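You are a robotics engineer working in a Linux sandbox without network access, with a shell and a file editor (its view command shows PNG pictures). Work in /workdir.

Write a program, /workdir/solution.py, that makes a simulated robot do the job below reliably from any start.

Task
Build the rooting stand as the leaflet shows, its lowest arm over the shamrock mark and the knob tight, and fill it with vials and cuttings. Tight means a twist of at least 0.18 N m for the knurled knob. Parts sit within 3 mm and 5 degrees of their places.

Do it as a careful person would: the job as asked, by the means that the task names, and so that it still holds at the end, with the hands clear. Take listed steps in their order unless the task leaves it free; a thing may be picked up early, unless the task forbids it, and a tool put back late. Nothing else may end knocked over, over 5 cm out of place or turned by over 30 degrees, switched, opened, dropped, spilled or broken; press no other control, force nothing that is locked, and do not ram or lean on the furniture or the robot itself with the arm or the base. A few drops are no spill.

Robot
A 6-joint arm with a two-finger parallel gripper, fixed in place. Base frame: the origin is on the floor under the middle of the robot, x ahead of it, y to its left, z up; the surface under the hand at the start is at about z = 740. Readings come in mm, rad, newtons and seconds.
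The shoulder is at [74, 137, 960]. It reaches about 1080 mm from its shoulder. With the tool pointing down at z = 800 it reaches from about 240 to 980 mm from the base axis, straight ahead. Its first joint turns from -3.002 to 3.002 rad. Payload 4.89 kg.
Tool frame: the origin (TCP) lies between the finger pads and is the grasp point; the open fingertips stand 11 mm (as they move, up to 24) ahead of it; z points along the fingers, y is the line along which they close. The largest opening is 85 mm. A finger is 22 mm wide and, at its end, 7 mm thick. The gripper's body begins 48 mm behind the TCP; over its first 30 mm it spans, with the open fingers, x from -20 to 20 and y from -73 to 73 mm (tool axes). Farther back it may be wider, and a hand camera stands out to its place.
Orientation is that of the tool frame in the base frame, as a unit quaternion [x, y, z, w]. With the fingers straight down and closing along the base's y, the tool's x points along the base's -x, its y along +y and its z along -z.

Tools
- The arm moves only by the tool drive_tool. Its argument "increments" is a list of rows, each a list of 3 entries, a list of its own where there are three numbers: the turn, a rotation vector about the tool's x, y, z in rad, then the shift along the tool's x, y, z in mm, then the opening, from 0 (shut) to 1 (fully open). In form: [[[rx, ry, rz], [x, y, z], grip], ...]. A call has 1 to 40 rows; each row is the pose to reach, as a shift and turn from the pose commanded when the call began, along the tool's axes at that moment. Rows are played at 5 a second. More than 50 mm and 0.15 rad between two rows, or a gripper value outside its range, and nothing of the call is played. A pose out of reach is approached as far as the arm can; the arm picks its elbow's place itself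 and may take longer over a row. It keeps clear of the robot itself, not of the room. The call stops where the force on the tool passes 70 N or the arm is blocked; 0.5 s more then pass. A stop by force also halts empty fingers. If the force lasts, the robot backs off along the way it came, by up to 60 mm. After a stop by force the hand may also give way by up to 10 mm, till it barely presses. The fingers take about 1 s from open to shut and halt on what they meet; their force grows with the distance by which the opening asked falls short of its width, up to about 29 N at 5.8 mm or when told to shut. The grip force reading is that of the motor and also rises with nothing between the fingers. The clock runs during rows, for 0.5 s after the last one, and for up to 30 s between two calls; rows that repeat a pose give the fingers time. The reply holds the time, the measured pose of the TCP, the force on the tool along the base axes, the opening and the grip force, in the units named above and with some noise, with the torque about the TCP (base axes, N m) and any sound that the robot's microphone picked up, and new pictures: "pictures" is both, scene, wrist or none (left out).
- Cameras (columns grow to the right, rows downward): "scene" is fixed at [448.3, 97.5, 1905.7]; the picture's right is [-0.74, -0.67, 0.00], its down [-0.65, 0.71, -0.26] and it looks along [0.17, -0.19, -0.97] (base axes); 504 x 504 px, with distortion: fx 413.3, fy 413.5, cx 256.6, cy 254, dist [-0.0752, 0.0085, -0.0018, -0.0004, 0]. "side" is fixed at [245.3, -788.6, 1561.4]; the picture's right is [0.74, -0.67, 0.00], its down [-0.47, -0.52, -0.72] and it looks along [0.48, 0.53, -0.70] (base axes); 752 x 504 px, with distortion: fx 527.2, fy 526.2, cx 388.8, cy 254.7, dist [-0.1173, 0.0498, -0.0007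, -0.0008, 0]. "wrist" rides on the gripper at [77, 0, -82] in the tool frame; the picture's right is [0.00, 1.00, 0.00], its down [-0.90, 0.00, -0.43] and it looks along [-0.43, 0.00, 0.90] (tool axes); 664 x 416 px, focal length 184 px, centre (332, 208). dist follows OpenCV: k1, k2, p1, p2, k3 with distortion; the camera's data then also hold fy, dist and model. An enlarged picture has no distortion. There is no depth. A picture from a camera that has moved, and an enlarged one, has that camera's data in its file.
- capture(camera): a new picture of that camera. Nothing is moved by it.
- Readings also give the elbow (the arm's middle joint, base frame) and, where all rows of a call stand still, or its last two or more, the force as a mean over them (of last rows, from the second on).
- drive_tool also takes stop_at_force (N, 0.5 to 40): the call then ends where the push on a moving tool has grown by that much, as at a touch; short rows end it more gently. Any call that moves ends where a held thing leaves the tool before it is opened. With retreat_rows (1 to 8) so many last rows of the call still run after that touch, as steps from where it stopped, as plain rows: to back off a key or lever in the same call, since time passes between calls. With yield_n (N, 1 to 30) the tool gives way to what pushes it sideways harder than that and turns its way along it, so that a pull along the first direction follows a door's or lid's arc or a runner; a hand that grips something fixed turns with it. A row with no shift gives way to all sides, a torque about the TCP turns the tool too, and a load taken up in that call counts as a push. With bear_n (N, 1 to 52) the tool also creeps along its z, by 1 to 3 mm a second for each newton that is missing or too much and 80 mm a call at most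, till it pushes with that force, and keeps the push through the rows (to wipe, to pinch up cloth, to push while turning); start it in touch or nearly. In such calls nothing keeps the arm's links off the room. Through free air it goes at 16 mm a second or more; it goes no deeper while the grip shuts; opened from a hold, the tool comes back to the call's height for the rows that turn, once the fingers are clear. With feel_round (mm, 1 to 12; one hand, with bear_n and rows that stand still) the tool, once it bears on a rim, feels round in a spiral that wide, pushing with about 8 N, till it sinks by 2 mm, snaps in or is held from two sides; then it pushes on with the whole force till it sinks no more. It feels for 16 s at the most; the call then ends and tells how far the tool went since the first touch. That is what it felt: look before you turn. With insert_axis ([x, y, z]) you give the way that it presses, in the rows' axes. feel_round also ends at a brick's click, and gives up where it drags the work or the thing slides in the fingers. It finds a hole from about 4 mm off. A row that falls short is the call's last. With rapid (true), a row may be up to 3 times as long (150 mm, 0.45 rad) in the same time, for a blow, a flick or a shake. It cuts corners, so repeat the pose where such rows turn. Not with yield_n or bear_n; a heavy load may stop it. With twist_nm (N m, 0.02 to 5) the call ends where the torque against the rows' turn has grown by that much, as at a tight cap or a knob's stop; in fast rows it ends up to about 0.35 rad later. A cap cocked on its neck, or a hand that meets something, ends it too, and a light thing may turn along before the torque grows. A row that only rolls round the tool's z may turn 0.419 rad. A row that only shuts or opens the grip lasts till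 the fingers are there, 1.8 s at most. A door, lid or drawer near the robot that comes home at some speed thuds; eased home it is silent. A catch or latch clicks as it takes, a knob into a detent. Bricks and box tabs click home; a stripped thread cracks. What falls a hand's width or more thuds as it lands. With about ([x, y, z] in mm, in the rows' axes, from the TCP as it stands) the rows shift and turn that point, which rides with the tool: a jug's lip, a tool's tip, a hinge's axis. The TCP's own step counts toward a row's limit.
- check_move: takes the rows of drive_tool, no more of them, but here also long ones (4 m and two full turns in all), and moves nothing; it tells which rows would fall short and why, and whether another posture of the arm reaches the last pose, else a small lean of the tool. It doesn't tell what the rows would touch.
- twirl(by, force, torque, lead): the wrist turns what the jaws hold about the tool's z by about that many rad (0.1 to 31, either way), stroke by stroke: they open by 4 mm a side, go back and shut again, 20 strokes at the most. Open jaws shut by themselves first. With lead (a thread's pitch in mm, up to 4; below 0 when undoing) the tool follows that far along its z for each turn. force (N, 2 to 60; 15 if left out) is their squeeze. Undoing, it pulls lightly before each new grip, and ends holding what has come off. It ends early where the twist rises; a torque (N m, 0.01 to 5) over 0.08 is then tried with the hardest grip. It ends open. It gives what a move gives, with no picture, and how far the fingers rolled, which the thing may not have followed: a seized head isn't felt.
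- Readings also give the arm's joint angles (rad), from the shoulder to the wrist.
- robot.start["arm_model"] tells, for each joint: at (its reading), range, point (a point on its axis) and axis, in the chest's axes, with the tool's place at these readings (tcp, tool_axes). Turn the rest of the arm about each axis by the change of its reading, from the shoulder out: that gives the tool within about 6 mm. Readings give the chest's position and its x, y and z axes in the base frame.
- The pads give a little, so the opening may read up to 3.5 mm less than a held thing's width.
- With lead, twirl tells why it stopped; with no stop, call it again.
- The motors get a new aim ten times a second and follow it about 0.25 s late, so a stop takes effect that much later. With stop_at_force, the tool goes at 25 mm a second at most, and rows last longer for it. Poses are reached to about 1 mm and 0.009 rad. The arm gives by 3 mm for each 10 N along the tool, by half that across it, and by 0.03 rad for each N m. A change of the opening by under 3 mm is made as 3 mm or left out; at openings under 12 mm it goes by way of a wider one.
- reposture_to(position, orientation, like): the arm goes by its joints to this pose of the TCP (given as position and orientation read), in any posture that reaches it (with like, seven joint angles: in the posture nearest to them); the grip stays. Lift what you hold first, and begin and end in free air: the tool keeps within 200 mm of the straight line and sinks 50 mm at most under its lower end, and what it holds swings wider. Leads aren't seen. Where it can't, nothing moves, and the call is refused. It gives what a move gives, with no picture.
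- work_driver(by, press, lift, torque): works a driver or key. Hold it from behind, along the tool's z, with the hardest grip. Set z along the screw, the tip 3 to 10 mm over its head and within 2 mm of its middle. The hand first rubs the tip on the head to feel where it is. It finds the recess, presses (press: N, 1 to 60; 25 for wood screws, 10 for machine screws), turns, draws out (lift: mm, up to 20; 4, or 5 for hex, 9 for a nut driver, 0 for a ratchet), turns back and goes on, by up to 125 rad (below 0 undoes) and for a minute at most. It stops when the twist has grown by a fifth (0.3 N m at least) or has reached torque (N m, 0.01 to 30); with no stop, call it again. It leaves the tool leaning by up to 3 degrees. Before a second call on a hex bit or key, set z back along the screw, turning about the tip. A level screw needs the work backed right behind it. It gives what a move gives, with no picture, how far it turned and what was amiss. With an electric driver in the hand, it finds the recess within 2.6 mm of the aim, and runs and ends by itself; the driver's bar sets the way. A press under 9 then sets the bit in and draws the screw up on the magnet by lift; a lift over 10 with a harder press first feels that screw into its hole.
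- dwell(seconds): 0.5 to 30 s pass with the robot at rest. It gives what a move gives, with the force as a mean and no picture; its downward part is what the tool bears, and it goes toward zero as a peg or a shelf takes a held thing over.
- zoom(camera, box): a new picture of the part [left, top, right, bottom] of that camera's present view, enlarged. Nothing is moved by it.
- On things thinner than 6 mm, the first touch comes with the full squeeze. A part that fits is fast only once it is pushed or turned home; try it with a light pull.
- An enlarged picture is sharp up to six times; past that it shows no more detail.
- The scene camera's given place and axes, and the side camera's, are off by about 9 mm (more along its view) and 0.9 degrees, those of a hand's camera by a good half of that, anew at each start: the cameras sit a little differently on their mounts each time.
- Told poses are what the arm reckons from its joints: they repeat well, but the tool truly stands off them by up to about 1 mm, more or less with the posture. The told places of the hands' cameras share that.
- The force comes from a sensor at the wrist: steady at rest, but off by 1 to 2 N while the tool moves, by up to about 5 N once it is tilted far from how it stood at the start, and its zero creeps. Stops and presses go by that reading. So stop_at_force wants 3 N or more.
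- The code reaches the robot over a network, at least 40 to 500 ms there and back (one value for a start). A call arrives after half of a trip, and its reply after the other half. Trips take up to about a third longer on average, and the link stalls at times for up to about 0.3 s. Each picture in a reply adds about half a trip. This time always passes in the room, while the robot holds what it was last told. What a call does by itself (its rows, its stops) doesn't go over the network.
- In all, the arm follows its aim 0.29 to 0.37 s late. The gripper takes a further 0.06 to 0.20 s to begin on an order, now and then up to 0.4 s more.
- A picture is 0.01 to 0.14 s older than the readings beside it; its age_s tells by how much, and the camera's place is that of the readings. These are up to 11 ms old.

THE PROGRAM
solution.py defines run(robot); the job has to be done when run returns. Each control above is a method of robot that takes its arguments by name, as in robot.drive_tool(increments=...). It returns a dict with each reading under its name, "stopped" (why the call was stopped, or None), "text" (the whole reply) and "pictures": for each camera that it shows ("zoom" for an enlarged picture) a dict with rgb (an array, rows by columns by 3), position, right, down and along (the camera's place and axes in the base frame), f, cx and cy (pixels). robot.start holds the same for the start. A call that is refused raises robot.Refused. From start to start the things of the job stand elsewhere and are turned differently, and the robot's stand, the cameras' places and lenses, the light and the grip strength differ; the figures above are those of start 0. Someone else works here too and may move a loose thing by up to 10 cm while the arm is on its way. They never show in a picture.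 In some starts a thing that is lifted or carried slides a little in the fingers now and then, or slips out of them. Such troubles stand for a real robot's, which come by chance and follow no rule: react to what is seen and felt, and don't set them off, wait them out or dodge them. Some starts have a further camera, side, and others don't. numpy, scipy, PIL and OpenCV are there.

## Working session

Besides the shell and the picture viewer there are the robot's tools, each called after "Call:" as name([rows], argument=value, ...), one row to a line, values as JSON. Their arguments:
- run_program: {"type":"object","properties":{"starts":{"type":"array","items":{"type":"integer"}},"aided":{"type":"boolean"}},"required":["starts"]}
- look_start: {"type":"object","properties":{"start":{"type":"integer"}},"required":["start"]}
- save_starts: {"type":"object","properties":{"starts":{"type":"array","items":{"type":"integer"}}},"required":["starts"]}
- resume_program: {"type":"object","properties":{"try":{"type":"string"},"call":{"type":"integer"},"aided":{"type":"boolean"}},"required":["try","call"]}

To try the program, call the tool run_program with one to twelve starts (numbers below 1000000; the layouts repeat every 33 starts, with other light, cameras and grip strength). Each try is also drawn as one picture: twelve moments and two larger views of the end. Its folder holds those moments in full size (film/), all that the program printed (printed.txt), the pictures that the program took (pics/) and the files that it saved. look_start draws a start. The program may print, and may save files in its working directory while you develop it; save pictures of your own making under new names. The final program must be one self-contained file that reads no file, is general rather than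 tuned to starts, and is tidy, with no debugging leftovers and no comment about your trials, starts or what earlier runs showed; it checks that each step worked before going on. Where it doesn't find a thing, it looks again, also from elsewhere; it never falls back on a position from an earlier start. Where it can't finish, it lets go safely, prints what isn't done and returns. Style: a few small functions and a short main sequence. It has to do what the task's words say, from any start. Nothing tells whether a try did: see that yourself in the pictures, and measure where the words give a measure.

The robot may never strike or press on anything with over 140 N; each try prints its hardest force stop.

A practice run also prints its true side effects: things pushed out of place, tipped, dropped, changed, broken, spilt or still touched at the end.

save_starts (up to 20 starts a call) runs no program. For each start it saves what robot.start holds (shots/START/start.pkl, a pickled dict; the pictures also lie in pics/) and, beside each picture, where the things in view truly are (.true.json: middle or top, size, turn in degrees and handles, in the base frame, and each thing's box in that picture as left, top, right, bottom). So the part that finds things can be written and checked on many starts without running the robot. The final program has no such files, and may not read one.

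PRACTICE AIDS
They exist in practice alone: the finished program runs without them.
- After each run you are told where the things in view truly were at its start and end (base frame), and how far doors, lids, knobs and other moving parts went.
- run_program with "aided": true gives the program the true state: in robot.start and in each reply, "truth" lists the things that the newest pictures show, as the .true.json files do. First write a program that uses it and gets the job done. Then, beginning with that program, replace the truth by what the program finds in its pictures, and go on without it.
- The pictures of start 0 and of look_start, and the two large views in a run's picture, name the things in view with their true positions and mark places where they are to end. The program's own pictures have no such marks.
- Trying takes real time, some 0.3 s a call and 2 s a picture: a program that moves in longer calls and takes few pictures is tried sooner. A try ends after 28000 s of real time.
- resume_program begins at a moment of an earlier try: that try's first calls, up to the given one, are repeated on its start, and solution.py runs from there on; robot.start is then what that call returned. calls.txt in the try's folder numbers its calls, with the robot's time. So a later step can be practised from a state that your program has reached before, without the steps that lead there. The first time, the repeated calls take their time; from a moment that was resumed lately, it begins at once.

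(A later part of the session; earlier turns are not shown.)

```bash
cd /workdir && cat dev/p7_plan.py dev/p8_act.py
```

```text
# ---------------------------------------------------------------- choosing grips

BACK = 45.0     # how far from a thing the hand stands before and after gripping it
DETOUR = 12.0   # the cost of putting a thing down for another grip


def pad_chord(grip, width, wall):
    """How much of the wall's line of contact is sure to lie on the pads."""
    heights = np.arange(wall[0], wall[1], 0.25)
    lines = np.stack(np.broadcast_arrays(np.array([[-1.0], [1.0]]), 0, heights), -1)
    x, _, z = np.moveaxis(apply(inv(grip), lines), -1, 0)
    return 0.25 * ((abs(x) < 11) & (z < fingertip(width)) & (z > fingertip(width) - 36)).all(0).sum()


class Hold:
    """The grips for a kind of thing as tool poses in its frame, the best first.

    The pads close across width on the wall between two heights, their lowest corner at one of the given heights.
    A cutting's soft plug is only just squeezed. Grips that are askew only serve to fetch an arm closer.
    """

    def __init__(self, kind, width, wall, heights, best_tilts, spare=SPARE, askew=False):
        self.width, self.opening, self.askew, options = width, width + spare, askew, []
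        self.shut = width - (1.3 if kind in CUTTINGS else 9)
        self.spins = turn("z", np.arange(0, 360, 360 if kind == "arm" else 12))
        for tilt, height, depth in itertools.product(range(-126, 127, 9), heights, (0, -3, -6, 4)):
            side = 1 if tilt >= 0 else -1
            corner = shift(side * (min(0.23 * (abs(tilt) - 48), 9) + depth), 0, height)
            grip = corner @ pointing(0, tilt) @ shift(11 * side, 0, -fingertip(width))
            chord, cost = pad_chord(grip, width, wall), abs(np.subtract(best_tilts, tilt)).min() / 50
            if kind == "arm" and depth == 0:
                places, skews = ((15, 37, 60), (-45, -30, -15, 15, 30, 45)) if askew else ((0, 15, 30, 45, 60), (0,))
                options += [(shift(place) @ turn("z", way + skew) @ grip, cost + (abs(skew) / 5 or place / 40))
                            for place, skew, way in itertools.product(places, skews, (0, 180))]
            elif kind != "arm" and chord >= 3:
                options.append((grip, cost + 8 / min(chord, 12) + abs(depth) / 8))
        grips, costs = map(np.array, zip(*options))
        spheres = hand_spheres(self.opening if askew else width)
        squeeze = spheres[:, 3] - cKDTree(SHAPES[kind].cloud).query(apply(grips, spheres[:, :3]))[0]
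        costs += np.clip(squeeze - 0.7, 0, None).sum(1) / 3
        self.grips, self.costs = grips[np.argsort(costs)], np.sort(costs)


GRIPS = {"collar": (44, (0, 6.5), [1.5], [54]), "washer": (31.6, (1, 8), [1.5], [45]),
         "spacer": (28, (1, 15), [3], [50]), "sleeve": (28, (1, 39), [14, 24], [54]),
         "knob": (31.6, (0, 17), [6], [0]), "arm": (35.6, (0, 12), [1.5], [45]), "vial": (30, (60, 72), [62], [0]),
         "spider": (26, (0, 13.5), [2], [-72, 85]), "purple": (26, (0, 13.5), [2], [-72, 85])}
HOLDS = {kind: Hold(kind, *grip) for kind, grip in GRIPS.items()}
REVERSIBLE = ("sleeve", "spacer", "washer", "arm")


class Step:
    """A thing to put on the stand: its seat on an earlier step's thing, and how far above the seat it comes free."""

    def __init__(self, kind, host, seat, way):
        self.kind, self.host, self.seat, self.way = kind, host, seat, way
        self.thing, self.tries = None, 0

    @property
    def target(self):
        return self.host.thing.pose @ self.seat


def raised(poses, height):
    return shift(z=height) @ poses


def backed(poses, way=BACK):
    return poses @ shift(z=-way)


def frames_of(thing):
    """The poses that describe a thing equally well; the first spin has the y axis level."""
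    poses = [thing.pose]
    if thing.kind in REVERSIBLE and thing.pose[2, 2] < 0.7:
        poses.append(thing.pose @ shift(z=thing.shape.high[2]) @ turn("x", 180))
    if thing.kind != "arm":
        poses = [pose @ turn("z", bearing(pose[2, :2])) for pose in poses]
    return np.vstack([pose @ HOLDS[thing.kind].spins for pose in poses])


def holds_for(kind):
    """The usual grips, then those of last resort."""
    yield HOLDS[kind]
    yield Hold(kind, *GRIPS[kind], spare=6)
    if kind == "arm":
        yield Hold(kind, *GRIPS[kind], spare=49, askew=True)


def pick_costs(bench, room, hold, tools, gap=0.3):
    stages = [(tools, hold.width)] + [(backed(tools, way), hold.opening) for way in (0, 20, BACK)]
    return room.cost(stages + [(raised(tools, height), hold.width) for height in (20, BACK)], gap) + bench.distrust(tools)


def place_costs(bench, room, step, tools):
    width = HOLDS[step.kind].width
    stages = [(raised(tools, height), width) for height in np.linspace(0, step.way + 15, 3 + int(step.way / 40))]
    costs = room.cost(stages + [(backed(tools, way), width + SPARE) for way in (0, 20, BACK)], 0.3)
    if step.kind == "knob":
        costs[(norm(tools[:, :2, 3] - step.target[:2, 3], axis=1) > 2.5) | (tools[:, 2, 2] > -0.997)] = np.inf
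    return costs + bench.distrust(tools)


def pairs(frames, grips):
    return (frames[:, None] @ grips).reshape(-1, 4, 4)


def choose_pick(bench, things, hold, step):
    """The cost, thing, frame and grip of the best way to take one of some things, for a step or for none."""
    room, best, placing = bench.room(), (np.inf, None, None, None), np.zeros(1)
    rooms = [bench.room(without=thing) for thing in things]
    for first in range(0, len(hold.grips), 10):
        grips, costs = hold.grips[first:first + 10], hold.costs[first:first + 10]
        if costs[0] + 1 > best[0]:
            break
        if step:
            placing = place_costs(bench, room, step, pairs(step.target @ hold.spins, grips)).reshape(-1, len(grips)).min(0)
        for thing, around in zip(things, rooms):
            frames = frames_of(thing)
            totals = pick_costs(bench, around, hold, pairs(frames, grips)).reshape(-1, len(grips))
            totals += costs + np.minimum(placing, DETOUR) + 20 * max(0.7 - thing.support, 0)
            i, j = np.unravel_index(totals.argmin(), totals.shape)
            if totals[i, j] < best[0]:
                best = (totals[i, j], thing, frames[i], grips[j])
                note = (thing.kind, thing.middle.round(), "cost", best[0], "grip", costs[j], "place", placing[j % len(placing)], "tilt", round(bearing([-grips[j, 2, 2], grips[j, 2, 0]])), "at", grips[j, :3, 3].round())  # dev
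    if best[1]: trace("choice", *note)  # dev
    return best


# ---------------------------------------------------------------- handling things

TWIST = 0.24    # N m, for the knob
PITCH = 2.0


def home_in(bench, thing, grip, hold):
    """Brings the open hand in front of a loose thing, measuring its pose on the way."""
    hand, before, views = bench.hand, thing.middle, []
    front = backed(thing.pose @ grip)
    hover = bench.first_free([raised(front @ shift(0, side, -back), rise)
                              for rise, back in ((80, 0), (50, 40), (0, 80), (0, 40)) for side in (50, -50, 0)], 20)
    near = [other for other in bench.loose if other.kind not in CUTTINGS and norm(other.middle - before) < 120]
    for stop, radius, reaches in ((hover, 120, (6, 3, 1)), (None, thing.shape.radius + 10, (4, 2, 1))):
        bench.travel(backed(thing.pose @ grip) if stop is None else stop)
        views.append(hand.shoot(thing.middle, radius))
        fit(thing, views, slack_of(thing.kind), bench.things, reaches)
        trace("homing", thing.support, support(thing, views[-1], bench.things), thing.middle - before, [other.kind for other in near if not bench.is_there(other, views[-1:])])  # dev
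        if (support(thing, views[-1], bench.things) < 0.3 or norm(thing.middle - before) > 8
                or not all(bench.is_there(other, views[-1:]) for other in near)):
            bench.rescan(before)
            raise Setback("things are not where they were")
        if np.isinf(pick_costs(bench, bench.room(without=thing), hold, thing.pose @ grip[None], -0.7)):
            raise Setback("the grip is not free after all")


def take(bench, thing, grip, hold, firmer):
    """Grips a loose thing and lifts it."""
    hand = bench.hand
    bench.failed.append(thing.pose @ grip)
    hand.opening = hold.opening
    home_in(bench, thing, grip, hold)
    tool = thing.pose @ grip
    hand.move(backed(tool, 30))
    hand.feel(tool, 4, 5)
    if norm(hand.pose[:3, 3] - tool[:3, 3]) < 3:
        hand.set_fingers(hold.shut - firmer)
    if not -5.5 < hand.width - hold.width < (30 if hold.askew else 3):
        hand.set_fingers(hold.opening)
        hand.move(backed(hand.pose), step=10)
        bench.rescan(thing.middle)
        raise Setback("the grip missed")
    bench.loose.remove(thing)
    hand.load = Thing(thing.kind, inv(hand.pose) @ thing.pose)
    if hold.askew:
        middle = shift(grip[0, 3])
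        hand.load.pose = hand.load.pose @ middle @ turn("z", (bearing(grip[:2, 1]) % 180) - 90) @ inv(middle)
    hand.feel(raised(hand.pose, BACK), 5, 12)
    hand.measure_load()
    bench.failed.pop()


def fetch(bench, step, firmer):
    """Takes up a thing for a step, or else one that lies in its way."""
    wanted = [thing for thing in bench.loose if thing.kind == step.kind]
    direct = ((wanted, hold, None if hold.askew else step) for hold in holds_for(step.kind))
    aside = (([other], HOLDS[other.kind], None) for other in bench.neighbours(wanted))
    for things, hold, purpose in itertools.chain(direct, aside):
        _, thing, frame, grip = choose_pick(bench, things, hold, purpose)
        if thing is not None:
            thing.pose, step.tries = frame, 2 if purpose else 0
            return take(bench, thing, grip, hold, firmer)
    bench.survey()
    raise Setback("none is to be seen or reached")


def let_go(hand):
    if hand.load:
        hand.unload()
    hand.set_fingers(hand.opening)
    hand.move(backed(hand.pose), step=10)


def put_down(bench):
    """Lays the held thing on a free spot within easy reach."""
    hand, room, kind = bench.hand, bench.room(), bench.hand.load.kind
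    clear = room.tree.query(bench.spots)[0]
    spots = bench.spots[np.argsort(abs(norm(bench.spots - hand.arm.shoulder, axis=1) - 600) - 2 * np.minimum(clear, 130))]
    frames, costs = [], []
    for (k, tilt), drop in itertools.product(enumerate(RESTS.get(kind, (83,))), (0, 4, 8)):
        spins = HOLDS[kind].spins if tilt % 180 else np.eye(4)[None]
        frames.append(pairs(pairs(shift(*spots[:40:8].T), turn("z", np.arange(0, 360, 30))),
                            raised(resting(kind, tilt), drop) @ spins))
        costs += [3 * k + drop] * len(frames[-1])
    frames = np.vstack(frames)
    costs = costs + pick_costs(bench, room, HOLDS[kind], frames @ inv(hand.load.pose))
    trace("put down", kind, frames[costs.argmin()][:3, 3], costs.min())  # dev
    if np.isinf(costs.min()):
        raise Setback("there is no way to put it down")
    tool = frames[costs.argmin()] @ inv(hand.load.pose)
    bench.travel(raised(tool, BACK))
    hand.feel(raised(tool, -12), 3, 4)
    let_go(hand)


def seating(bench, step):
    """The best tool pose that puts the held thing on its seat, or None."""
    tools = step.target @ HOLDS[step.kind].spins @ inv(bench.hand.load.pose)
    costs = place_costs(bench, bench.room(), step, tools) + 0.1 * (3 - (tools[:, :3, :3] * bench.hand.pose[:3, :3]).sum((1, 2)))
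    return tools[costs.argmin()] if np.isfinite(costs.min()) else None


def line_up(bench, step, tool):
    """Carries the held thing over its seat and measures both."""
    hand, foot, host = bench.hand, bench.stand[0], step.host.thing
    rise = max(part.cloud[:, 2].max() for part in bench.stand) + 20 - Thing(step.kind, step.target).cloud[:, 2].min()
    if rise > step.way + 35 and bench.first_free([raised(tool, rise)]) is not None:
        bench.travel(raised(tool, rise))
        bench.check_stand([hand.shoot(foot.middle, 130)])
    entry, sides = apply(step.target, circle(12, step.way + SHAPES[step.kind].low[2])), []
    for side in (-45, 45):
        options = [(raised(tool, step.way + up) @ shift(0, side, -back), abs(up - 20) + back)
                   for up in (-10, 20, 45, 70, 110) for back in (20, 60, 100)]
        options.sort(key=lambda option: option[1] - 200 * hand.sees(option[0], entry))
        sides.append(bench.first_free([pose for pose, _ in options], 15))
    sides = [pose for pose in sides if pose is not None] or [raised(tool, step.way + 30)]
    views = bench.visit(sides, entry.mean(0) - 30 * UP, 75, True)
    bench.check_stand(views)
    bench.refit_stand(views)
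    if host is not foot:
        before = host.pose  # dev
        fit(host, views, (1.5, 1.5, 0.5, 0.5, 0.5, 1.5), bench.screens, (3, 2, 1))
        trace("host", host.support, unscrew(inv(before) @ host.pose)[:3], np.degrees(unscrew(inv(before) @ host.pose)[3:]))  # dev
    hand.measure_load(views)


def slide_home(hand, tool, way):
    """Lowers the held thing to the pose that seats it, giving way to what it rubs on; tells whether it got there."""
    idle, aside, delicate = hand.force, np.zeros(3), hand.load.kind in CUTTINGS
    for force in (3.5, 3.5) if delicate else (5, 5, 7, 9, 11):
        height = hand.pose[2, 3] - tool[2, 3]
        stops = [(way + 4, 5), (max(min(height, way - 26), 6), 2), (6, 5), (1.7 if delicate else -2.5, 1.2)]
        path = [hand.pose]
        for end, pace in stops:
            if end < height:
                path += line(path[-1], shift(*aside) @ raised(tool, end), pace)
        hand.play(path[1:], stop_at_force=force)
        trace("slid", hand.pose[:3, 3] - tool[:3, 3], hand.force - idle)  # dev
        if hand.pose[2, 3] - tool[2, 3] < (4 if delicate else 2):
            return True
        aside = (hand.pose[:3, 3] - tool[:3, 3] + 0.15 * (hand.force - idle)) * (1, 1, 0)
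        hand.play([shift(*aside) @ raised(tool, hand.pose[2, 3] - tool[2, 3] + 1)] * 2)
    return hand.pose[2, 3] - tool[2, 3] < 4


def screw_home(hand, tool, way):
    """Sets the knob on the stud and turns it until it is tight; tells whether it got on."""
    hand.feel(raised(tool, way + 4), 4, 4)
    hand.feel(raised(tool, way - 8), 1, 4)
    if hand.pose[2, 3] - tool[2, 3] > way + 4:
        return False
    hand.unload()
    for _ in range(8):
        reply = hand.note(hand.robot.twirl(by=31, force=20, torque=TWIST, lead=PITCH))
        trace("twirl", reply["text"].split("chest axes")[-1][50:].replace("\n", " | "), hand.pose[:3, 3] - tool[:3, 3])  # dev
        if "torque" in str(reply["stopped"]):
            return True
        if hand.pose[2, 3] < tool[2, 3] - 1:
            hand.move(raised(hand.pose, tool[2, 3] + 3 - hand.pose[2, 3]))
    let_go(hand)
    raise Unfinished("the knob does not get tight")


def deliver(bench, step):
    """Puts the held thing on its seat, or else down on the table for another grip."""
    hand, tool = bench.hand, seating(bench, step) if step.tries else None
    if tool is not None:
        line_up(bench, step, tool)
        tool = seating(bench, step)
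    if tool is None:
        return put_down(bench)
    step.tries -= 1
    bench.travel(raised(tool, step.way + 22))
    if not (screw_home if step.kind == "knob" else slide_home)(hand, tool, step.way):
        bench.failed.append(tool)
        hand.feel(raised(hand.pose, step.way + 25 - (hand.pose[2, 3] - tool[2, 3])), 5, 15)
        raise Setback("it did not go home")
    let_go(hand)


def is_seated(bench, step, views):
    """Whether the views show the step's thing at its seat."""
    thing = fit(Thing(step.kind, step.target), views, (1.5, 1.5, 2, 3, 3, 3), bench.things, (4, 2, 1))
    off = unscrew(inv(step.target) @ thing.pose)
    trace("seated", step.kind, len(views), thing.support, off[:3], np.degrees(off[3:]))  # dev
    return thing.support > 0.35 and norm(off[:3]) < 4


def account_for(bench, step):
    """Finds the thing that has left the fingers: on its seat, or else on the table."""
    hand, seated = bench.hand, Thing(step.kind, step.target)
    aim = seated.middle, seated.shape.radius + 20
    if norm((hand.lost.middle - seated.middle)[:2]) < 25:
        if is_seated(bench, step, [hand.shoot(*aim)]):
            step.thing = seated
        else:
            bench.stand.append(seated)
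            try:
                views = bench.round_views(seated.middle, 240, 70, 4)
            finally:
                bench.stand.remove(seated)
            step.thing = seated if is_seated(bench, step, views) else None
    if step.thing:
        bench.stand.append(seated)
    else:
        bench.rescan(hand.lost.middle)
    hand.lost = None


def do_step(bench, step):
    hand, trouble = bench.hand, None
    for attempt in range(10):
        trace("STEP", len(bench.stand) - 1, step.kind, attempt)  # dev
        try:
            if not hand.load and not hand.lost:
                fetch(bench, step, 0.15 * attempt)
            if hand.load:
                deliver(bench, step)
            account_for(bench, step)
        except Setback as setback:
            trouble = setback
            trace("SETBACK", trouble)  # dev
            print(len(bench.stand) - 1, step.kind, trouble)  # dev
        if step.thing:
            return
    raise Unfinished(f"{step.kind}: {trouble}")
```

```bash
cd /workdir && cat dev/p9_job.py dev/main.py dev/main_resume.py dev/rp.py dev/show.py dev/sub.py dev/t11.py; nproc; free -g
```

```text
# ---------------------------------------------------------------- the job

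# From the foot up: each part, the height of its seat over the table, and its turn from the shamrock.
STACK = (("collar", 26, 0), ("sleeve", 38, 0), ("arm", 78, 0), ("spacer", 90, 0), ("arm", 106, 90),
         ("spacer", 118, 0), ("arm", 134, 180), ("spacer", 146, 0), ("arm", 162, 270), ("washer", 174, 0),
         ("knob", 183, 0))


def leaflet_steps(foot):
    """The stack from the foot up, then a vial in each arm, then a cutting in each vial."""
    base = Step("foot", None, None, 0)
    base.thing = foot
    stack = [Step(kind, base, shift(z=height) @ turn("z", yaw), foot.shape.high[2] - height) for kind, height, yaw in STACK]
    vials = [Step("vial", arm, shift(75, 0, -48), 60) for arm in stack if arm.kind == "arm"]
    return stack + vials + [Step(kind, vial, shift(z=72), 33) for kind, vial in zip(CUTTINGS * 2, vials)]


def explore(bench):
    """Maps the table and returns the foot."""
    for _ in range(4):
        try:
            bench.get_bearings()
            return bench.stand[0]
        except Setback as setback:
            trouble = setback
            trace("SETBACK", trouble)  # dev
    raise Unfinished(trouble)


def review(bench, steps):
    """Looks the filled stand over, and does again whatever is no longer in place."""
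    views = bench.round_views(bench.stand[0].middle + 40 * UP, 330, 160)
    bench.refit_stand(views)
    for step in steps[len(STACK):]:
        if not is_seated(bench, step, views):
            bench.stand.remove(step.thing)
            bench.hand.lost, step.thing = step.thing, None
            do_step(bench, step)


def withdraw(bench):
    """Lays down what is held and takes the hand clear of the table."""
    with contextlib.suppress(Setback):
        if bench.hand.load:
            put_down(bench)
    with contextlib.suppress(Setback):
        if bench.hand.load:
            let_go(bench.hand)
        bench.travel(bench.polar(bench.facing, 480, 420) @ pointing(180, 0))


def run(robot):
    global _BENCH  # dev
    bench, steps = Bench(Hand(robot)), []
    _BENCH = bench  # dev
    try:
        steps = leaflet_steps(explore(bench))
        for step in steps:
            do_step(bench, step)
        review(bench, steps)
        print("The stand is built and filled.")
    except (Unfinished, Setback, robot.Refused) as reason:
        missing = ", ".join(step.kind for step in steps if not step.thing) or "the check of the stand"
        print(f"Stopped, as {reason}. Not done: {missing if steps else 'the whole job'}.")
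    withdraw(bench)


def run(robot):
    global _BENCH
    import glob, json, os
    run_, s, done = json.load(open('/workdir/dev/resume.json'))
    R = []
    with open(f'/workdir/runs/{run_:03d}_start{s}/views.pkl', 'rb') as f:
        while True:
            try: R.append(pickle.load(f))
            except EOFError: break
    first = pickle.load(open(f'/workdir/shots/{s}/start.pkl', 'rb'))
    class Proxy:
        start = {**first, **{k: v for k, v in robot.start.items() if k in ('position', 'orientation', 'width', 'force', 'finger_force')}}
        def __getattr__(self, k): return getattr(robot, k)
    bench = _BENCH = Bench(Hand(Proxy())); hand = bench.hand; st = R[-1]['state']
    hand.camera.mount, hand.camera.grey = R[-1]['mount'], R[-1]['grey']; bench.level = st['level']
    bench.stand, bench.loose, bench.boards = ([Thing(k, p) for k, p in st[key]] for key in ('stand', 'loose', 'boards'))
    for t in bench.things: t.support = .8
    g = np.stack(grid(np.arange(-250, 251, 30), np.arange(-250, 251, 30), [0]), -1); bench.spots = g + bench.centre
    bench.stand = bench.stand[:1]; steps = leaflet_steps(bench.stand[0])
    for step in steps[:done]:
        step.thing = Thing(step.kind, step.target); bench.stand.append(step.thing)
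    hand.opening = hand.width; hand.move(backed(hand.pose), step=10)
    try:
        for step in steps[done:]:
            do_step(bench, step)
        print("done")
    except Unfinished as reason:
        print("Not finished:", reason)
    bench.round_views(bench.stand[0].middle + 40 * UP, 330, 160)
import glob, os
def trace(*a): pass
def keep(*a): pass
for f in sorted(glob.glob('dev/p[1-9]_*.py'))+['dev/dbg.py']: exec(compile(open(f).read(),f,'exec'))
def records(run,s):
    R=[]
    with open(f'runs/{run:03d}_start{s}/views.pkl','rb') as f:
        while True:
            try: R.append(pickle.load(f))
            except EOFError: return R
def mkview(r,cam):
    p=dict(r['pic']); p['rgb']=cv2.imdecode(p['rgb'],1); return View(p,cam,r['tool'],r['width'])
def start_of(s): return pickle.load(open(f'shots/{s if s<20 else 0}/start.pkl','rb'))
def load(run,s):
    R=records(run,s); cam=Camera(); cam.mount,cam.grey=R[-1]['mount'],R[-1]['grey']
    return R,cam,[mkview(r,cam) for r in R]
def things(st,keys=('stand','loose','boards')): return [Thing(k,p) for key in keys for k,p in st[key]]
def truth(s):
    T={}
    for f in glob.glob(f'shots/{s%33}/pics/*.true.json'):
        for t in json.load(open(f))['things']: T[(t['name'],round(t['centre'][0]/10),round(t['centre'][1]/10))]=t
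    return list(T.values())
exec(open('dev/rp.py').read())
def show(run,s,n,R=None,reach=1.5):
    R=R or records(run,s); r=R[n]; cam=Camera(); cam.mount,cam.grey=r['mount'],r['grey']; v=mkview(r,cam)
    T=things(r['state'])+([Thing(r['load'][0],r['tool']@r['load'][1])] if r['load'] else [])
    im=overlay(v,[t for t in T if t.kind!='leaflet'],reach,1,T); cv2.putText(im,f'{s}:{n}',(5,20),0,.7,(255,255,0),2); return im
if sys.argv[0].endswith('show.py'):
    ims=[]; C={}
    for a in sys.argv[2:]:
        s,ns=a.split(':'); R=records(int(sys.argv[1]),int(s)); ims+=[show(0,s,int(n),R) for n in ns.split(',')]
    sheet(ims,'pics/a.png',3 if len(ims)!=4 else 2)
def sub(f,*pairs):
    f='/workdir/dev/'+f; s=open(f).read()
    for a,b in pairs:
        assert s.count(a)==1,(f,a,s.count(a)); s=s.replace(a,b)
    open(f,'w').write(s)
exec(open('dev/t5.py').read())
for a in sys.argv[1:]:
    run,s=map(int,a.split(':')); b=fake_bench(run,s); out=[]; t0=time.time()
    for step in mksteps(b.stand[0]):
        log=[]; trace=lambda *a: log.append(a)
        wanted=[t for t in b.loose if t.kind==step.kind]
        for n,hold in enumerate(holds_for(step.kind)):
            c,t,fr,gr=choose_pick(b,wanted,hold,None if hold.askew else step)
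            if t is not None: break
        if t is None:
            out.append(step.kind+':none '+str([(o.kind,round(choose_pick(b,[o],HOLDS[o.kind],None)[0],1)) for o in b.neighbours(wanted)])); step.thing=Thing(step.kind,step.target); continue
        l=log[-1]
        (c>5 or n) and out.append('%s%d hold%d %.1f/%.1f t%d skew%d r%d'%(step.kind,len(b.stand),n,c,l[8],l[10],bearing(gr[:2,1])%180-90,norm(t.middle[:2]-(60,0))))
        b.loose.remove(t); step.thing=Thing(step.kind,step.target); b.stand.append(step.thing)
    print(s,'%ds'%(time.time()-t0),' | '.join(out),flush=True)
2
               total        used        free      shared  buff/cache   available
Mem:               3           0           3           0           0           3
Swap:              0           0           0
```

```bash
cd /workdir && grep -v "  play" runs/027_start3/trace.txt | cut -c1-330 | head -90
```

```text
   5 view 0
   7 view 1
   9 view 2
  11 view 3
  13 view 4
  15 view 5
  17 view 6
  20 view 7
  22 view 8
  25 view 9
  27 view 10
  29 view 11
  31 view 12
  33 view 13
  39 view 14
  42 view 15
  44 view 16
  46 view 17
  48 view 18
  50 view 19
  63 calibrated 0.84 [502.09, 463.76, 740.96] [-2.33, 4.67, -8.35, 0.0, 0.0, -0.01] facing 49.73
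 424 map [[foot [503.0, 464.0, 839.0] 0.84] [tall rack [650.0, 276.0, 762.0] 0.86] [low rack [575.0, 350.0, 757.0] 0.80] [knob [415.0, 246.0, 752.0] 0.89] [vial [703.0, 476.0, 777.0] 0.86] [sleeve [384.0, 422.0, 761.0] 0.85] [vial [531.0, 246.0, 777.0] 0.84] [vial [631.0, 148.0, 777.0] 0.84] [vial [459.0, 329.0, 777.0] 0.84] [sp
 424 STEP 0 collar 0
 425 choice collar [158.0, 453.0, 747.0] cost 3.07 grip 2.46 place 0.29 tilt 54 at [-10.0, 0.0, 23.0]
 439 view 20
 439 homing 0.88 0.87 [-0.63, -1.48, -0.0] []
 441 view 21
 441 homing 0.70 0.65 [0.13, -0.83, 0.08] []
 449 view 22
 449 load 0.80 0.80 [0.12, -0.06, -0.73] [0.01, 1.67, 0.0]
 454 view 23
 456 view 24
 456 stand 0.60 [0.14, 0.81, 0.01] -0.37
 457 load 0.78 0.78 [0.21, 0.04, -0.11] [-0.01, -1.32, -0.02]
 472 slid [0.47, -0.31, 0.81] [0.2, 0.6, 1.3]
 475 view 25
 475 seated collar 1 0.86 [-0.22, 0.32, 0.66] [-1.11, -1.13, -0.02]
 475 STEP 1 sleeve 0
 477 choice sleeve [384.0, 422.0, 761.0] cost 0.79 grip 0.67 place 0.12 tilt 54 at [-11.0, 0.0, 47.0]
 480 view 26
 480 homing 0.04 0.07 [0.61, -0.09, 0.0] []
 483 view 27
 485 view 28
 487 view 29
 489 view 30
 492 map [[foot [503.0, 463.0, 839.0] 0.60] [collar [503.0, 463.0, 773.0] 0.00] [low rack [575.0, 350.0, 757.0] 0.80] [knob [415.0, 246.0, 752.0] 0.89] [vial [531.0, 246.0, 777.0] 0.84] [arm [388.0, 594.0, 747.0] 0.70] [sleeve [384.0, 422.0, 761.0] 0.90] [vial [460.0, 329.0, 777.0] 0.89]]
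 492 SETBACK things are not where they were
 492 STEP 1 sleeve 1
 493 choice sleeve [384.0, 422.0, 761.0] cost 1.02 grip 0.67 place 0.12 tilt 54 at [-11.0, 0.0, 47.0]
 496 view 31
 496 homing 0.24 0.24 [-0.9, 0.14, -0.0] []
 501 view 32
 503 view 33
 506 view 34
 508 view 35
 511 map [[foot [503.0, 463.0, 839.0] 0.60] [collar [503.0, 463.0, 773.0] 0.00] [low rack [575.0, 350.0, 757.0] 0.80] [knob [415.0, 246.0, 752.0] 0.89] [vial [531.0, 246.0, 777.0] 0.84] [arm [388.0, 594.0, 747.0] 0.70] [vial [460.0, 329.0, 777.0] 0.89] [sleeve [384.0, 422.0, 761.0] 0.88]]
 511 SETBACK things are not where they were
 511 STEP 1 sleeve 2
 512 choice sleeve [384.0, 422.0, 761.0] cost 1.55 grip 0.67 place 0.12 tilt 54 at [-11.0, 0.0, 47.0]
 518 view 36
 518 homing 0.20 0.19 [-0.13, -0.68, -0.0] []
 519 view 37
 521 view 38
 524 view 39
 526 view 40
 529 map [[foot [503.0, 463.0, 839.0] 0.60] [collar [503.0, 463.0, 773.0] 0.00] [low rack [575.0, 350.0, 757.0] 0.80] [knob [415.0, 246.0, 752.0] 0.89] [vial [531.0, 246.0, 777.0] 0.84] [arm [388.0, 594.0, 747.0] 0.70] [sleeve [384.0, 422.0, 761.0] 0.87] [vial [459.0, 329.0, 777.0] 0.87]]
 529 SETBACK things are not where they were
 529 STEP 1 sleeve 3
 529 choice sleeve [384.0, 422.0, 761.0] cost 1.82 grip 0.67 place 0.12 tilt 54 at [-11.0, 0.0, 47.0]
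 532 view 41
 532 homing 0.15 0.15 [-0.15, 0.9, -0.0] []
 536 view 42
 538 view 43
 540 view 44
 542 view 45
 545 map [[foot [503.0, 463.0, 839.0] 0.60] [collar [503.0, 463.0, 773.0] 0.00] [low rack [575.0, 350.0, 757.0] 0.80] [knob [415.0, 246.0, 752.0] 0.89] [vial [531.0, 246.0, 777.0] 0.84] [arm [388.0, 594.0, 747.0] 0.70] [sleeve [384.0, 422.0, 761.0] 0.87] [vial [460.0, 329.0, 777.0] 0.87]]
 545 SETBACK things are not where they were
 545 STEP 1 sleeve 4
 546 choice sleeve [384.0, 422.0, 761.0] cost 1.93 grip 0.67 place 0.12 tilt 54 at [-11.0, 0.0, 47.0]
 551 view 46
 551 homing 0.82 0.81 [0.72, 0.12, -0.0] []
 552 view 47
 552 homing 0.91 0.87 [0.95, -0.23, -0.04] []
 553 SETBACK the grip is not free after all
 553 STEP 1 sleeve 5
 556 choice sleeve [385.0, 421.0, 761.0] cost 2.65 grip 0.67 place 0.12 tilt 54 at [-11.0, 0.0, 47.0]
 560 view 48
 560 homing 0.35 0.35 [-0.35, 1.36, -0.0] []
 562 view 49
 562 homing 0.91 0.90 [-0.24, 1.44, -0.01] []
```

```bash
cd /workdir && cat dev/dbg.py; python3 dev/show.py 27 3:26,31,36,41,46,48
```

```text
import pickle, time, sys, json
from PIL import Image
def overlay(view, things, reach=1.5, scale=2, others=(), crop=None, edges=True):
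    im=cv2.resize(view.rgb,None,fx=scale,fy=scale,interpolation=cv2.INTER_CUBIC); allp=[]
    def dot(p,c,r=1): cv2.circle(im,tuple(np.round(((p+.5)*scale-.5)*8).astype(int).tolist()),int(r*8),c,-1,cv2.LINE_AA,3)
    for t in things:
        P,N,off,sure,pix=measure(t,view,[o for o in others if o is not t],reach)
        if not len(P): continue
        a=view.project(P)[0]; b=view.project(P+off[:,None]*N)[0]; allp.append(a)
        for u,v,s in zip(a,b,sure):
            if edges and s>.3: dot(v,(0,255,255),.8)
            dot(u,(255,0,0) if s>.3 else (255,0,255),.8)
        if not edges: cv2.putText(im,'%s %.2f'%(t.kind,t.support),tuple((a.mean(0)*scale).astype(int).tolist()),0,.45,(255,255,0),1,cv2.LINE_AA)
    if crop is not None and allp:
        a=np.vstack(allp)*scale; lo=np.maximum(a.min(0)-crop,0).astype(int); hi=(a.max(0)+crop).astype(int); im=im[lo[1]:hi[1],lo[0]:hi[0]]
    return im
def sheet(ims,out,cols=3,maxw=2000):
    h=max(i.shape[0] for i in ims); w=max(i.shape[1] for i in ims)
    M=np.zeros((h*((len(ims)+cols-1)//cols),w*cols,3),np.uint8)
    for k,i in enumerate(ims): M[k//cols*h:k//cols*h+i.shape[0],k%cols*w:k%cols*w+i.shape[1]]=i
    im=Image.fromarray(M)
    if im.width>maxw: im=im.resize((maxw,int(im.height*maxw/im.width)),Image.LANCZOS)
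    im.save(out)
def scatter(sets,title='',size=480):
    im=np.full((size,size,3),255,np.uint8); A=np.vstack([np.c_[x,y] for x,y,c,r in sets]); A=A[~np.isnan(A).any(1)]; lo,hi=A.min(0),A.max(0)
    for k in range(2):
        st=10**np.floor(np.log10((hi[k]-lo[k])/2+1e-9)); st*=5 if (hi[k]-lo[k])/st>14 else 1
        for g in np.arange(np.ceil(lo[k]/st)*st,hi[k],st):
            u=int(20+(g-lo[k])/(hi[k]-lo[k])*(size-40))
            if k==0: cv2.line(im,(u,0),(u,size),(225,225,225)); cv2.putText(im,'%g'%g,(u-10,size-4),0,.35,(0,0,0))
            else: cv2.line(im,(0,size-u),(size,size-u),(225,225,225)); cv2.putText(im,'%g'%g,(0,size-u),0,.35,(0,0,0))
    for x,y,c,r in sets:
        for p in (np.c_[x,y]-lo)/(hi-lo)*(size-40)+20:
            if not np.isnan(p).any(): cv2.circle(im,(int(p[0]),size-int(p[1])),r,c,-1)
    cv2.putText(im,title,(40,14),0,.5,(0,0,0)); return im
```

View /workdir/pics/a.png

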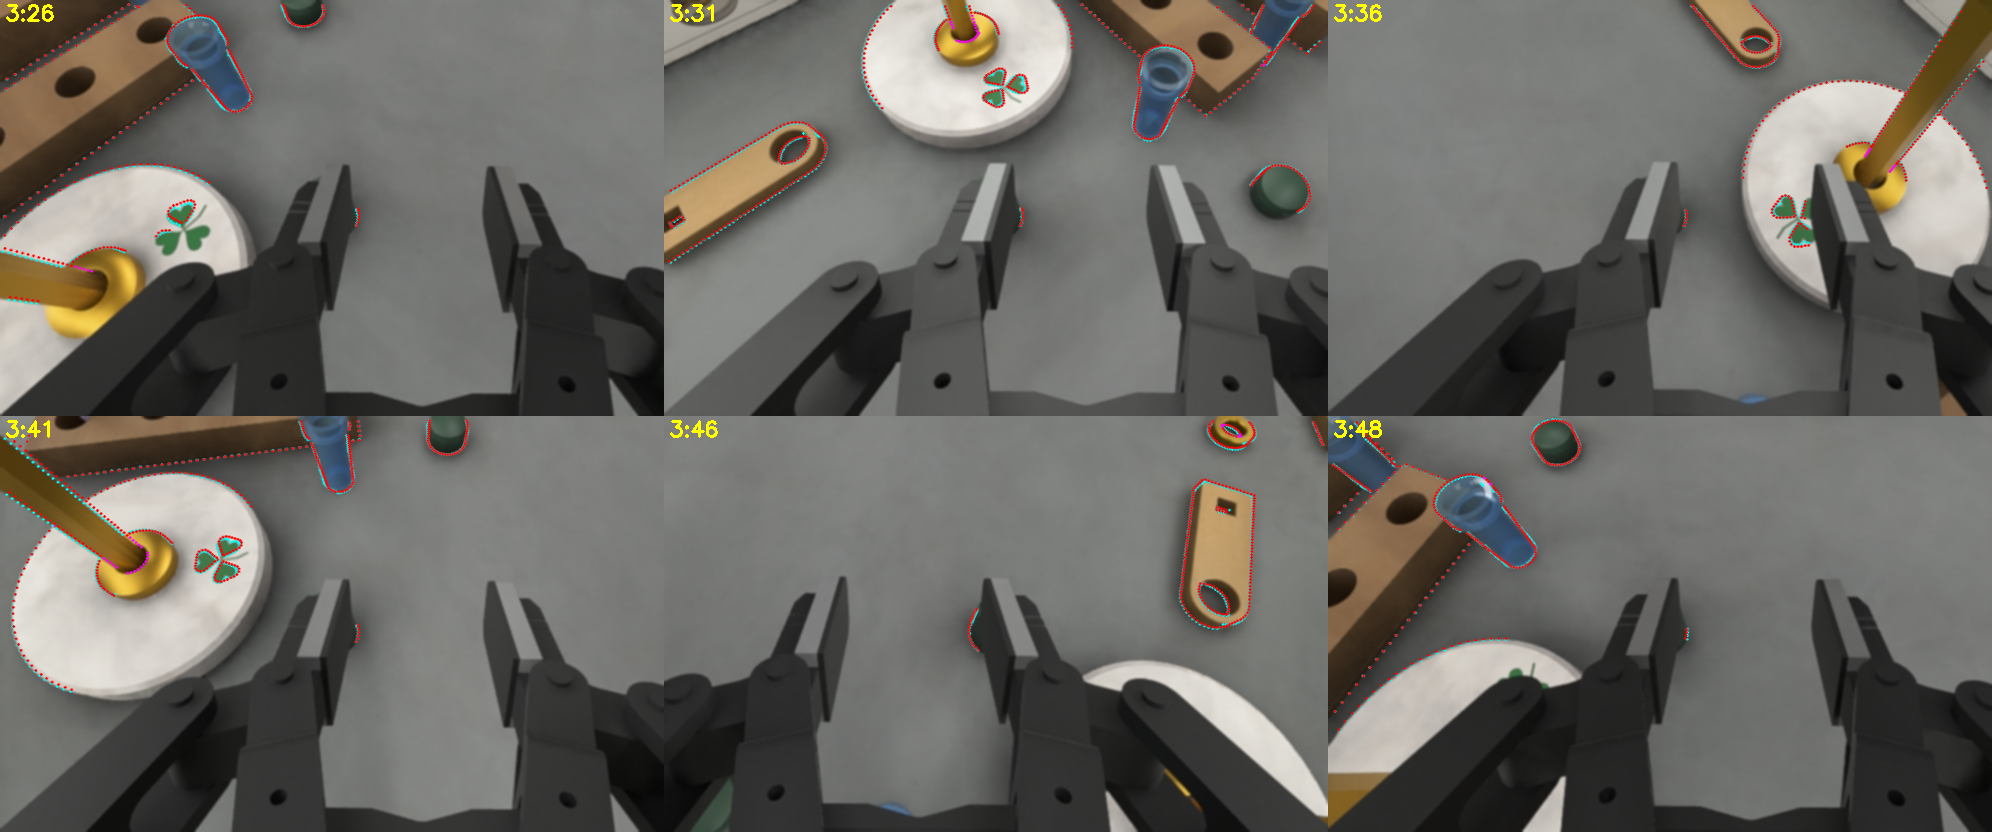

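```bash
cd /workdir && grep -v "view \|  play" runs/027_start5/trace.txt | cut -c1-260 | head -60; echo ------; grep -v "view \|  play" runs/027_start13/trace.txt | cut -c1-260 | tail -50
```

```text
  60 calibrated 0.76 [356.98, 611.25, 740.24] [2.35, -2.81, 1.63, -0.01, -0.0, 0.0] facing 62.00
 418 map [[foot [357.0, 610.0, 838.0] 0.76] [tall rack [614.0, 381.0, 761.0] 0.87] [low rack [540.0, 455.0, 756.0] 0.86] [spacer [263.0, 450.0, 748.0] 0.91] [knob [286.0, 283.0, 751.0] 0.90] [vial [768.0, 380.0, 776.0] 0.88] [spacer [150.0, 519.0, 748.0] 0.87]
 418 STEP 0 collar 0
 420 choice collar [462.0, 679.0, 746.0] cost 15.58 grip 3.04 place inf tilt 27 at [-1.0, 0.0, 26.0]
 434 homing 0.90 0.90 [-1.05, -1.52, -0.01] []
 436 homing 0.80 0.74 [-1.32, -1.09, 0.03] []
 443 load 0.75 0.75 [0.38, -0.5, -1.07] [0.08, -0.8, 0.03]
 443 put down collar [-48.42, 589.77, 740.24] 0.37
 466 map [[spacer [150.0, 519.0, 748.0] 0.87] [sleeve [118.0, 664.0, 760.0] 0.86] [arm [-130.0, 773.0, 746.0] 0.78] [arm [24.0, 763.0, 746.0] 0.73] [collar [-49.0, 590.0, 746.0] 0.76]]
 466 STEP 0 collar 1
 466 choice collar [-49.0, 590.0, 746.0] cost 3.02 grip 2.46 place 0.25 tilt 54 at [-10.0, 0.0, 23.0]
 469 homing 0.79 0.81 [2.86, -0.69, -0.01] []
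 471 homing 0.66 0.61 [2.5, -1.1, 0.03] []
 477 load 0.55 0.85 [2.77, -1.42, -3.22] [1.79, 26.12, 1.34]
 477 put down collar [-48.42, 589.77, 744.24] 4.18
 496 map [[spacer [150.0, 519.0, 748.0] 0.87] [sleeve [118.0, 664.0, 760.0] 0.86] [arm [-130.0, 773.0, 746.0] 0.78] [arm [24.0, 763.0, 746.0] 0.73] [collar [-47.0, 591.0, 746.0] 0.75]]
 496 STEP 0 collar 2
 497 choice collar [-47.0, 591.0, 746.0] cost 3.02 grip 2.46 place 0.25 tilt 54 at [-10.0, 0.0, 23.0]
 499 homing 0.86 0.85 [1.51, 0.14, 0.01] []
 501 homing 0.65 0.53 [1.7, 0.06, 0.02] []
 508 load 0.78 0.78 [2.45, -0.37, -0.5] [0.05, 0.17, 0.08]
 518 stand 0.55 [-0.59, -1.9, 0.0] 0.06
 518 load 0.84 0.84 [0.69, -0.31, -0.98] [0.02, -1.27, 0.06]
 518 put down collar [-48.42, 589.77, 744.24] 4.33
 540 map [[spacer [150.0, 519.0, 748.0] 0.87] [sleeve [118.0, 664.0, 760.0] 0.86] [arm [-130.0, 773.0, 746.0] 0.78] [arm [24.0, 763.0, 746.0] 0.73] [collar [-49.0, 590.0, 746.0] 0.76]]
 540 STEP 0 collar 3
 541 choice collar [-49.0, 590.0, 746.0] cost 3.02 grip 2.46 place 0.25 tilt 54 at [-10.0, 0.0, 23.0]
 544 homing 0.86 0.85 [1.75, -0.2, 0.01] []
 545 homing 0.65 0.53 [1.9, -0.08, 0.02] []
 553 load 0.77 0.77 [1.91, -0.38, -1.23] [0.05, 0.08, 0.07]
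 558 stand 0.71 [-1.16, 3.11, 0.03] 0.01
 558 load 0.85 0.85 [0.7, -0.3, -1.01] [0.03, -0.82, 0.05]
 558 put down collar [-48.42, 589.77, 744.24] 4.31
 579 map [[spacer [150.0, 519.0, 748.0] 0.87] [sleeve [118.0, 664.0, 760.0] 0.86] [arm [-130.0, 773.0, 746.0] 0.78] [arm [24.0, 763.0, 746.0] 0.73] [collar [-46.0, 589.0, 746.0] 0.75]]
 579 STEP 0 collar 4
 579 choice collar [-46.0, 589.0, 746.0] cost 3.03 grip 2.46 place 0.25 tilt 54 at [-10.0, 0.0, 23.0]
 582 homing 0.78 0.84 [1.24, -0.37, 0.01] []
 584 homing 0.66 0.54 [1.27, -0.31, 0.03] []
 590 load 0.84 0.84 [2.58, -0.08, -1.62] [0.03, 0.13, 0.04]
 591 put down collar [-48.42, 589.77, 744.24] 4.19
 612 map [[spacer [150.0, 519.0, 748.0] 0.87] [sleeve [118.0, 664.0, 760.0] 0.86] [arm [-130.0, 773.0, 746.0] 0.78] [arm [24.0, 763.0, 746.0] 0.73] [collar [-46.0, 590.0, 746.0] 0.75]]
 612 STEP 0 collar 5
 612 choice collar [-46.0, 590.0, 746.0] cost 3.02 grip 2.46 place 0.25 tilt 54 at [-10.0, 0.0, 23.0]
 615 homing 0.74 0.74 [2.26, -0.77, -0.0] []
 616 homing 0.65 0.59 [2.64, -1.19, 0.03] []
 623 load 0.78 0.78 [1.32, -0.36, -2.57] [0.05, -0.21, 0.08]
 623 put down collar [-48.42, 589.77, 744.24] 4.23
 643 map [[spacer [150.0, 519.0, 748.0] 0.87] [sleeve [118.0, 664.0, 760.0] 0.86] [arm [-130.0, 773.0, 746.0] 0.78] [arm [24.0, 763.0, 746.0] 0.73] [collar [-47.0, 590.0, 746.0] 0.76]]
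 643 STEP 0 collar 6
 644 choice collar [-47.0, 590.0, 746.0] cost 3.02 grip 2.46 place 0.25 tilt 54 at [-10.0, 0.0, 23.0]
 647 homing 0.85 0.87 [0.55, -1.4, 0.01] []
 649 homing 0.67 0.52 [0.71, -1.37, 0.02] []
 656 load 0.76 0.76 [1.63, -0.47, -1.1] [0.05, 0.21, 0.06]
 661 stand 0.80 [0.96, -0.47, 0.02] -0.00
 661 load 0.84 0.84 [0.89, -0.3, -1.16] [0.03, -0.9, 0.06]
 661 put down collar [-48.42, 589.77, 744.24] 4.32
 681 map [[spacer [150.0, 519.0, 748.0] 0.87] [sleeve [118.0, 664.0, 760.0] 0.86] [arm [-130.0, 773.0, 746.0] 0.78] [arm [24.0, 763.0, 746.0] 0.73] [collar [-45.0, 590.0, 746.0] 0.78]]
 681 STEP 0 collar 7
 681 choice collar [-45.0, 590.0, 746.0] cost 3.03 grip 2.46 place 0.25 tilt 54 at [-10.0, 0.0, 23.0]
 684 homing 0.80 0.80 [4.01, -0.35, -0.0] []
------
1554 stand 0.79 [-0.59, 1.28, -0.01] 0.21
1554 host 0.00 [0.0, 0.0, 0.0] [0.0, 0.0, -0.0]
1554 load 0.80 0.80 [0.25, 0.02, -0.11] [-0.02, -0.52, -0.1]
1560 slid [-0.31, -0.11, 2.14] [-0.4, -0.8, 0.3]
1566 seated purple 1 0.66 [0.81, 0.1, -0.88] [0.28, -0.29, 0.1]
1566 STEP 17 spider 0
1566 choice spider [500.0, 455.0, 756.0] cost 1.82 grip 1.34 place 0.08 tilt -63 at [16.0, 0.0, 23.0]
1568 homing 0.92 0.92 [0.56, 0.32, 0.54] []
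1570 homing 0.89 0.90 [0.75, 0.13, -0.71] []
1576 load 0.93 0.93 [0.25, 0.17, -0.84] [-0.08, 0.34, 0.17]
1590 stand 0.77 [0.2, -1.08, 0.19] 0.04
1590 host 0.72 [0.13, 0.04, 0.13] [0.09, -0.14, -0.0]
1590 load 0.87 0.87 [-0.0, 0.03, 0.32] [-0.02, 0.25, 0.04]
1597 slid [0.15, -0.05, 1.43] [-0.8, -0.3, 0.9]
1601 seated spider 1 0.67 [0.23, 0.07, 0.47] [0.2, -0.03, -0.08]
1601 STEP 18 purple 0
1603 choice purple [804.0, 587.0, 755.0] cost 15.09 grip 2.99 place inf tilt 117 at [-23.0, -0.0, 1.0]
1609 homing 0.92 0.91 [1.29, 0.03, 2.46] []
1611 homing 0.84 0.85 [1.71, -0.02, 1.71] []
1617 load 0.83 0.83 [0.79, 0.17, 1.24] [0.1, 0.83, -0.18]
1618 put down purple [-15.49, 538.78, 753.43] 0.00
1618 SETBACK there is no free way
1618 STEP 18 purple 1
1619 put down purple [-15.49, 538.78, 753.43] 0.00
1620 SETBACK there is no free way
1620 STEP 18 purple 2
1620 put down purple [-15.49, 538.78, 753.43] 0.00
1621 SETBACK there is no free way
1621 STEP 18 purple 3
1622 put down purple [-15.49, 538.78, 753.43] 0.00
1622 SETBACK there is no free way
1622 STEP 18 purple 4
1623 put down purple [-15.49, 538.78, 753.43] 0.00
1623 SETBACK there is no free way
1623 STEP 18 purple 5
1624 put down purple [-15.49, 538.78, 753.43] 0.00
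1624 SETBACK there is no free way
1624 STEP 18 purple 6
1625 put down purple [-15.49, 538.78, 753.43] 0.00
1625 SETBACK there is no free way
1625 STEP 18 purple 7
1626 put down purple [-15.49, 538.78, 753.43] 0.00
1626 SETBACK there is no free way
1626 STEP 18 purple 8
1627 put down purple [-15.49, 538.78, 753.43] 0.00
1627 SETBACK there is no free way
1627 STEP 18 purple 9
1628 put down purple [-15.49, 538.78, 753.43] 0.00
1629 SETBACK there is no free way
1629 put down purple [-15.49, 538.78, 753.43] 0.00
```

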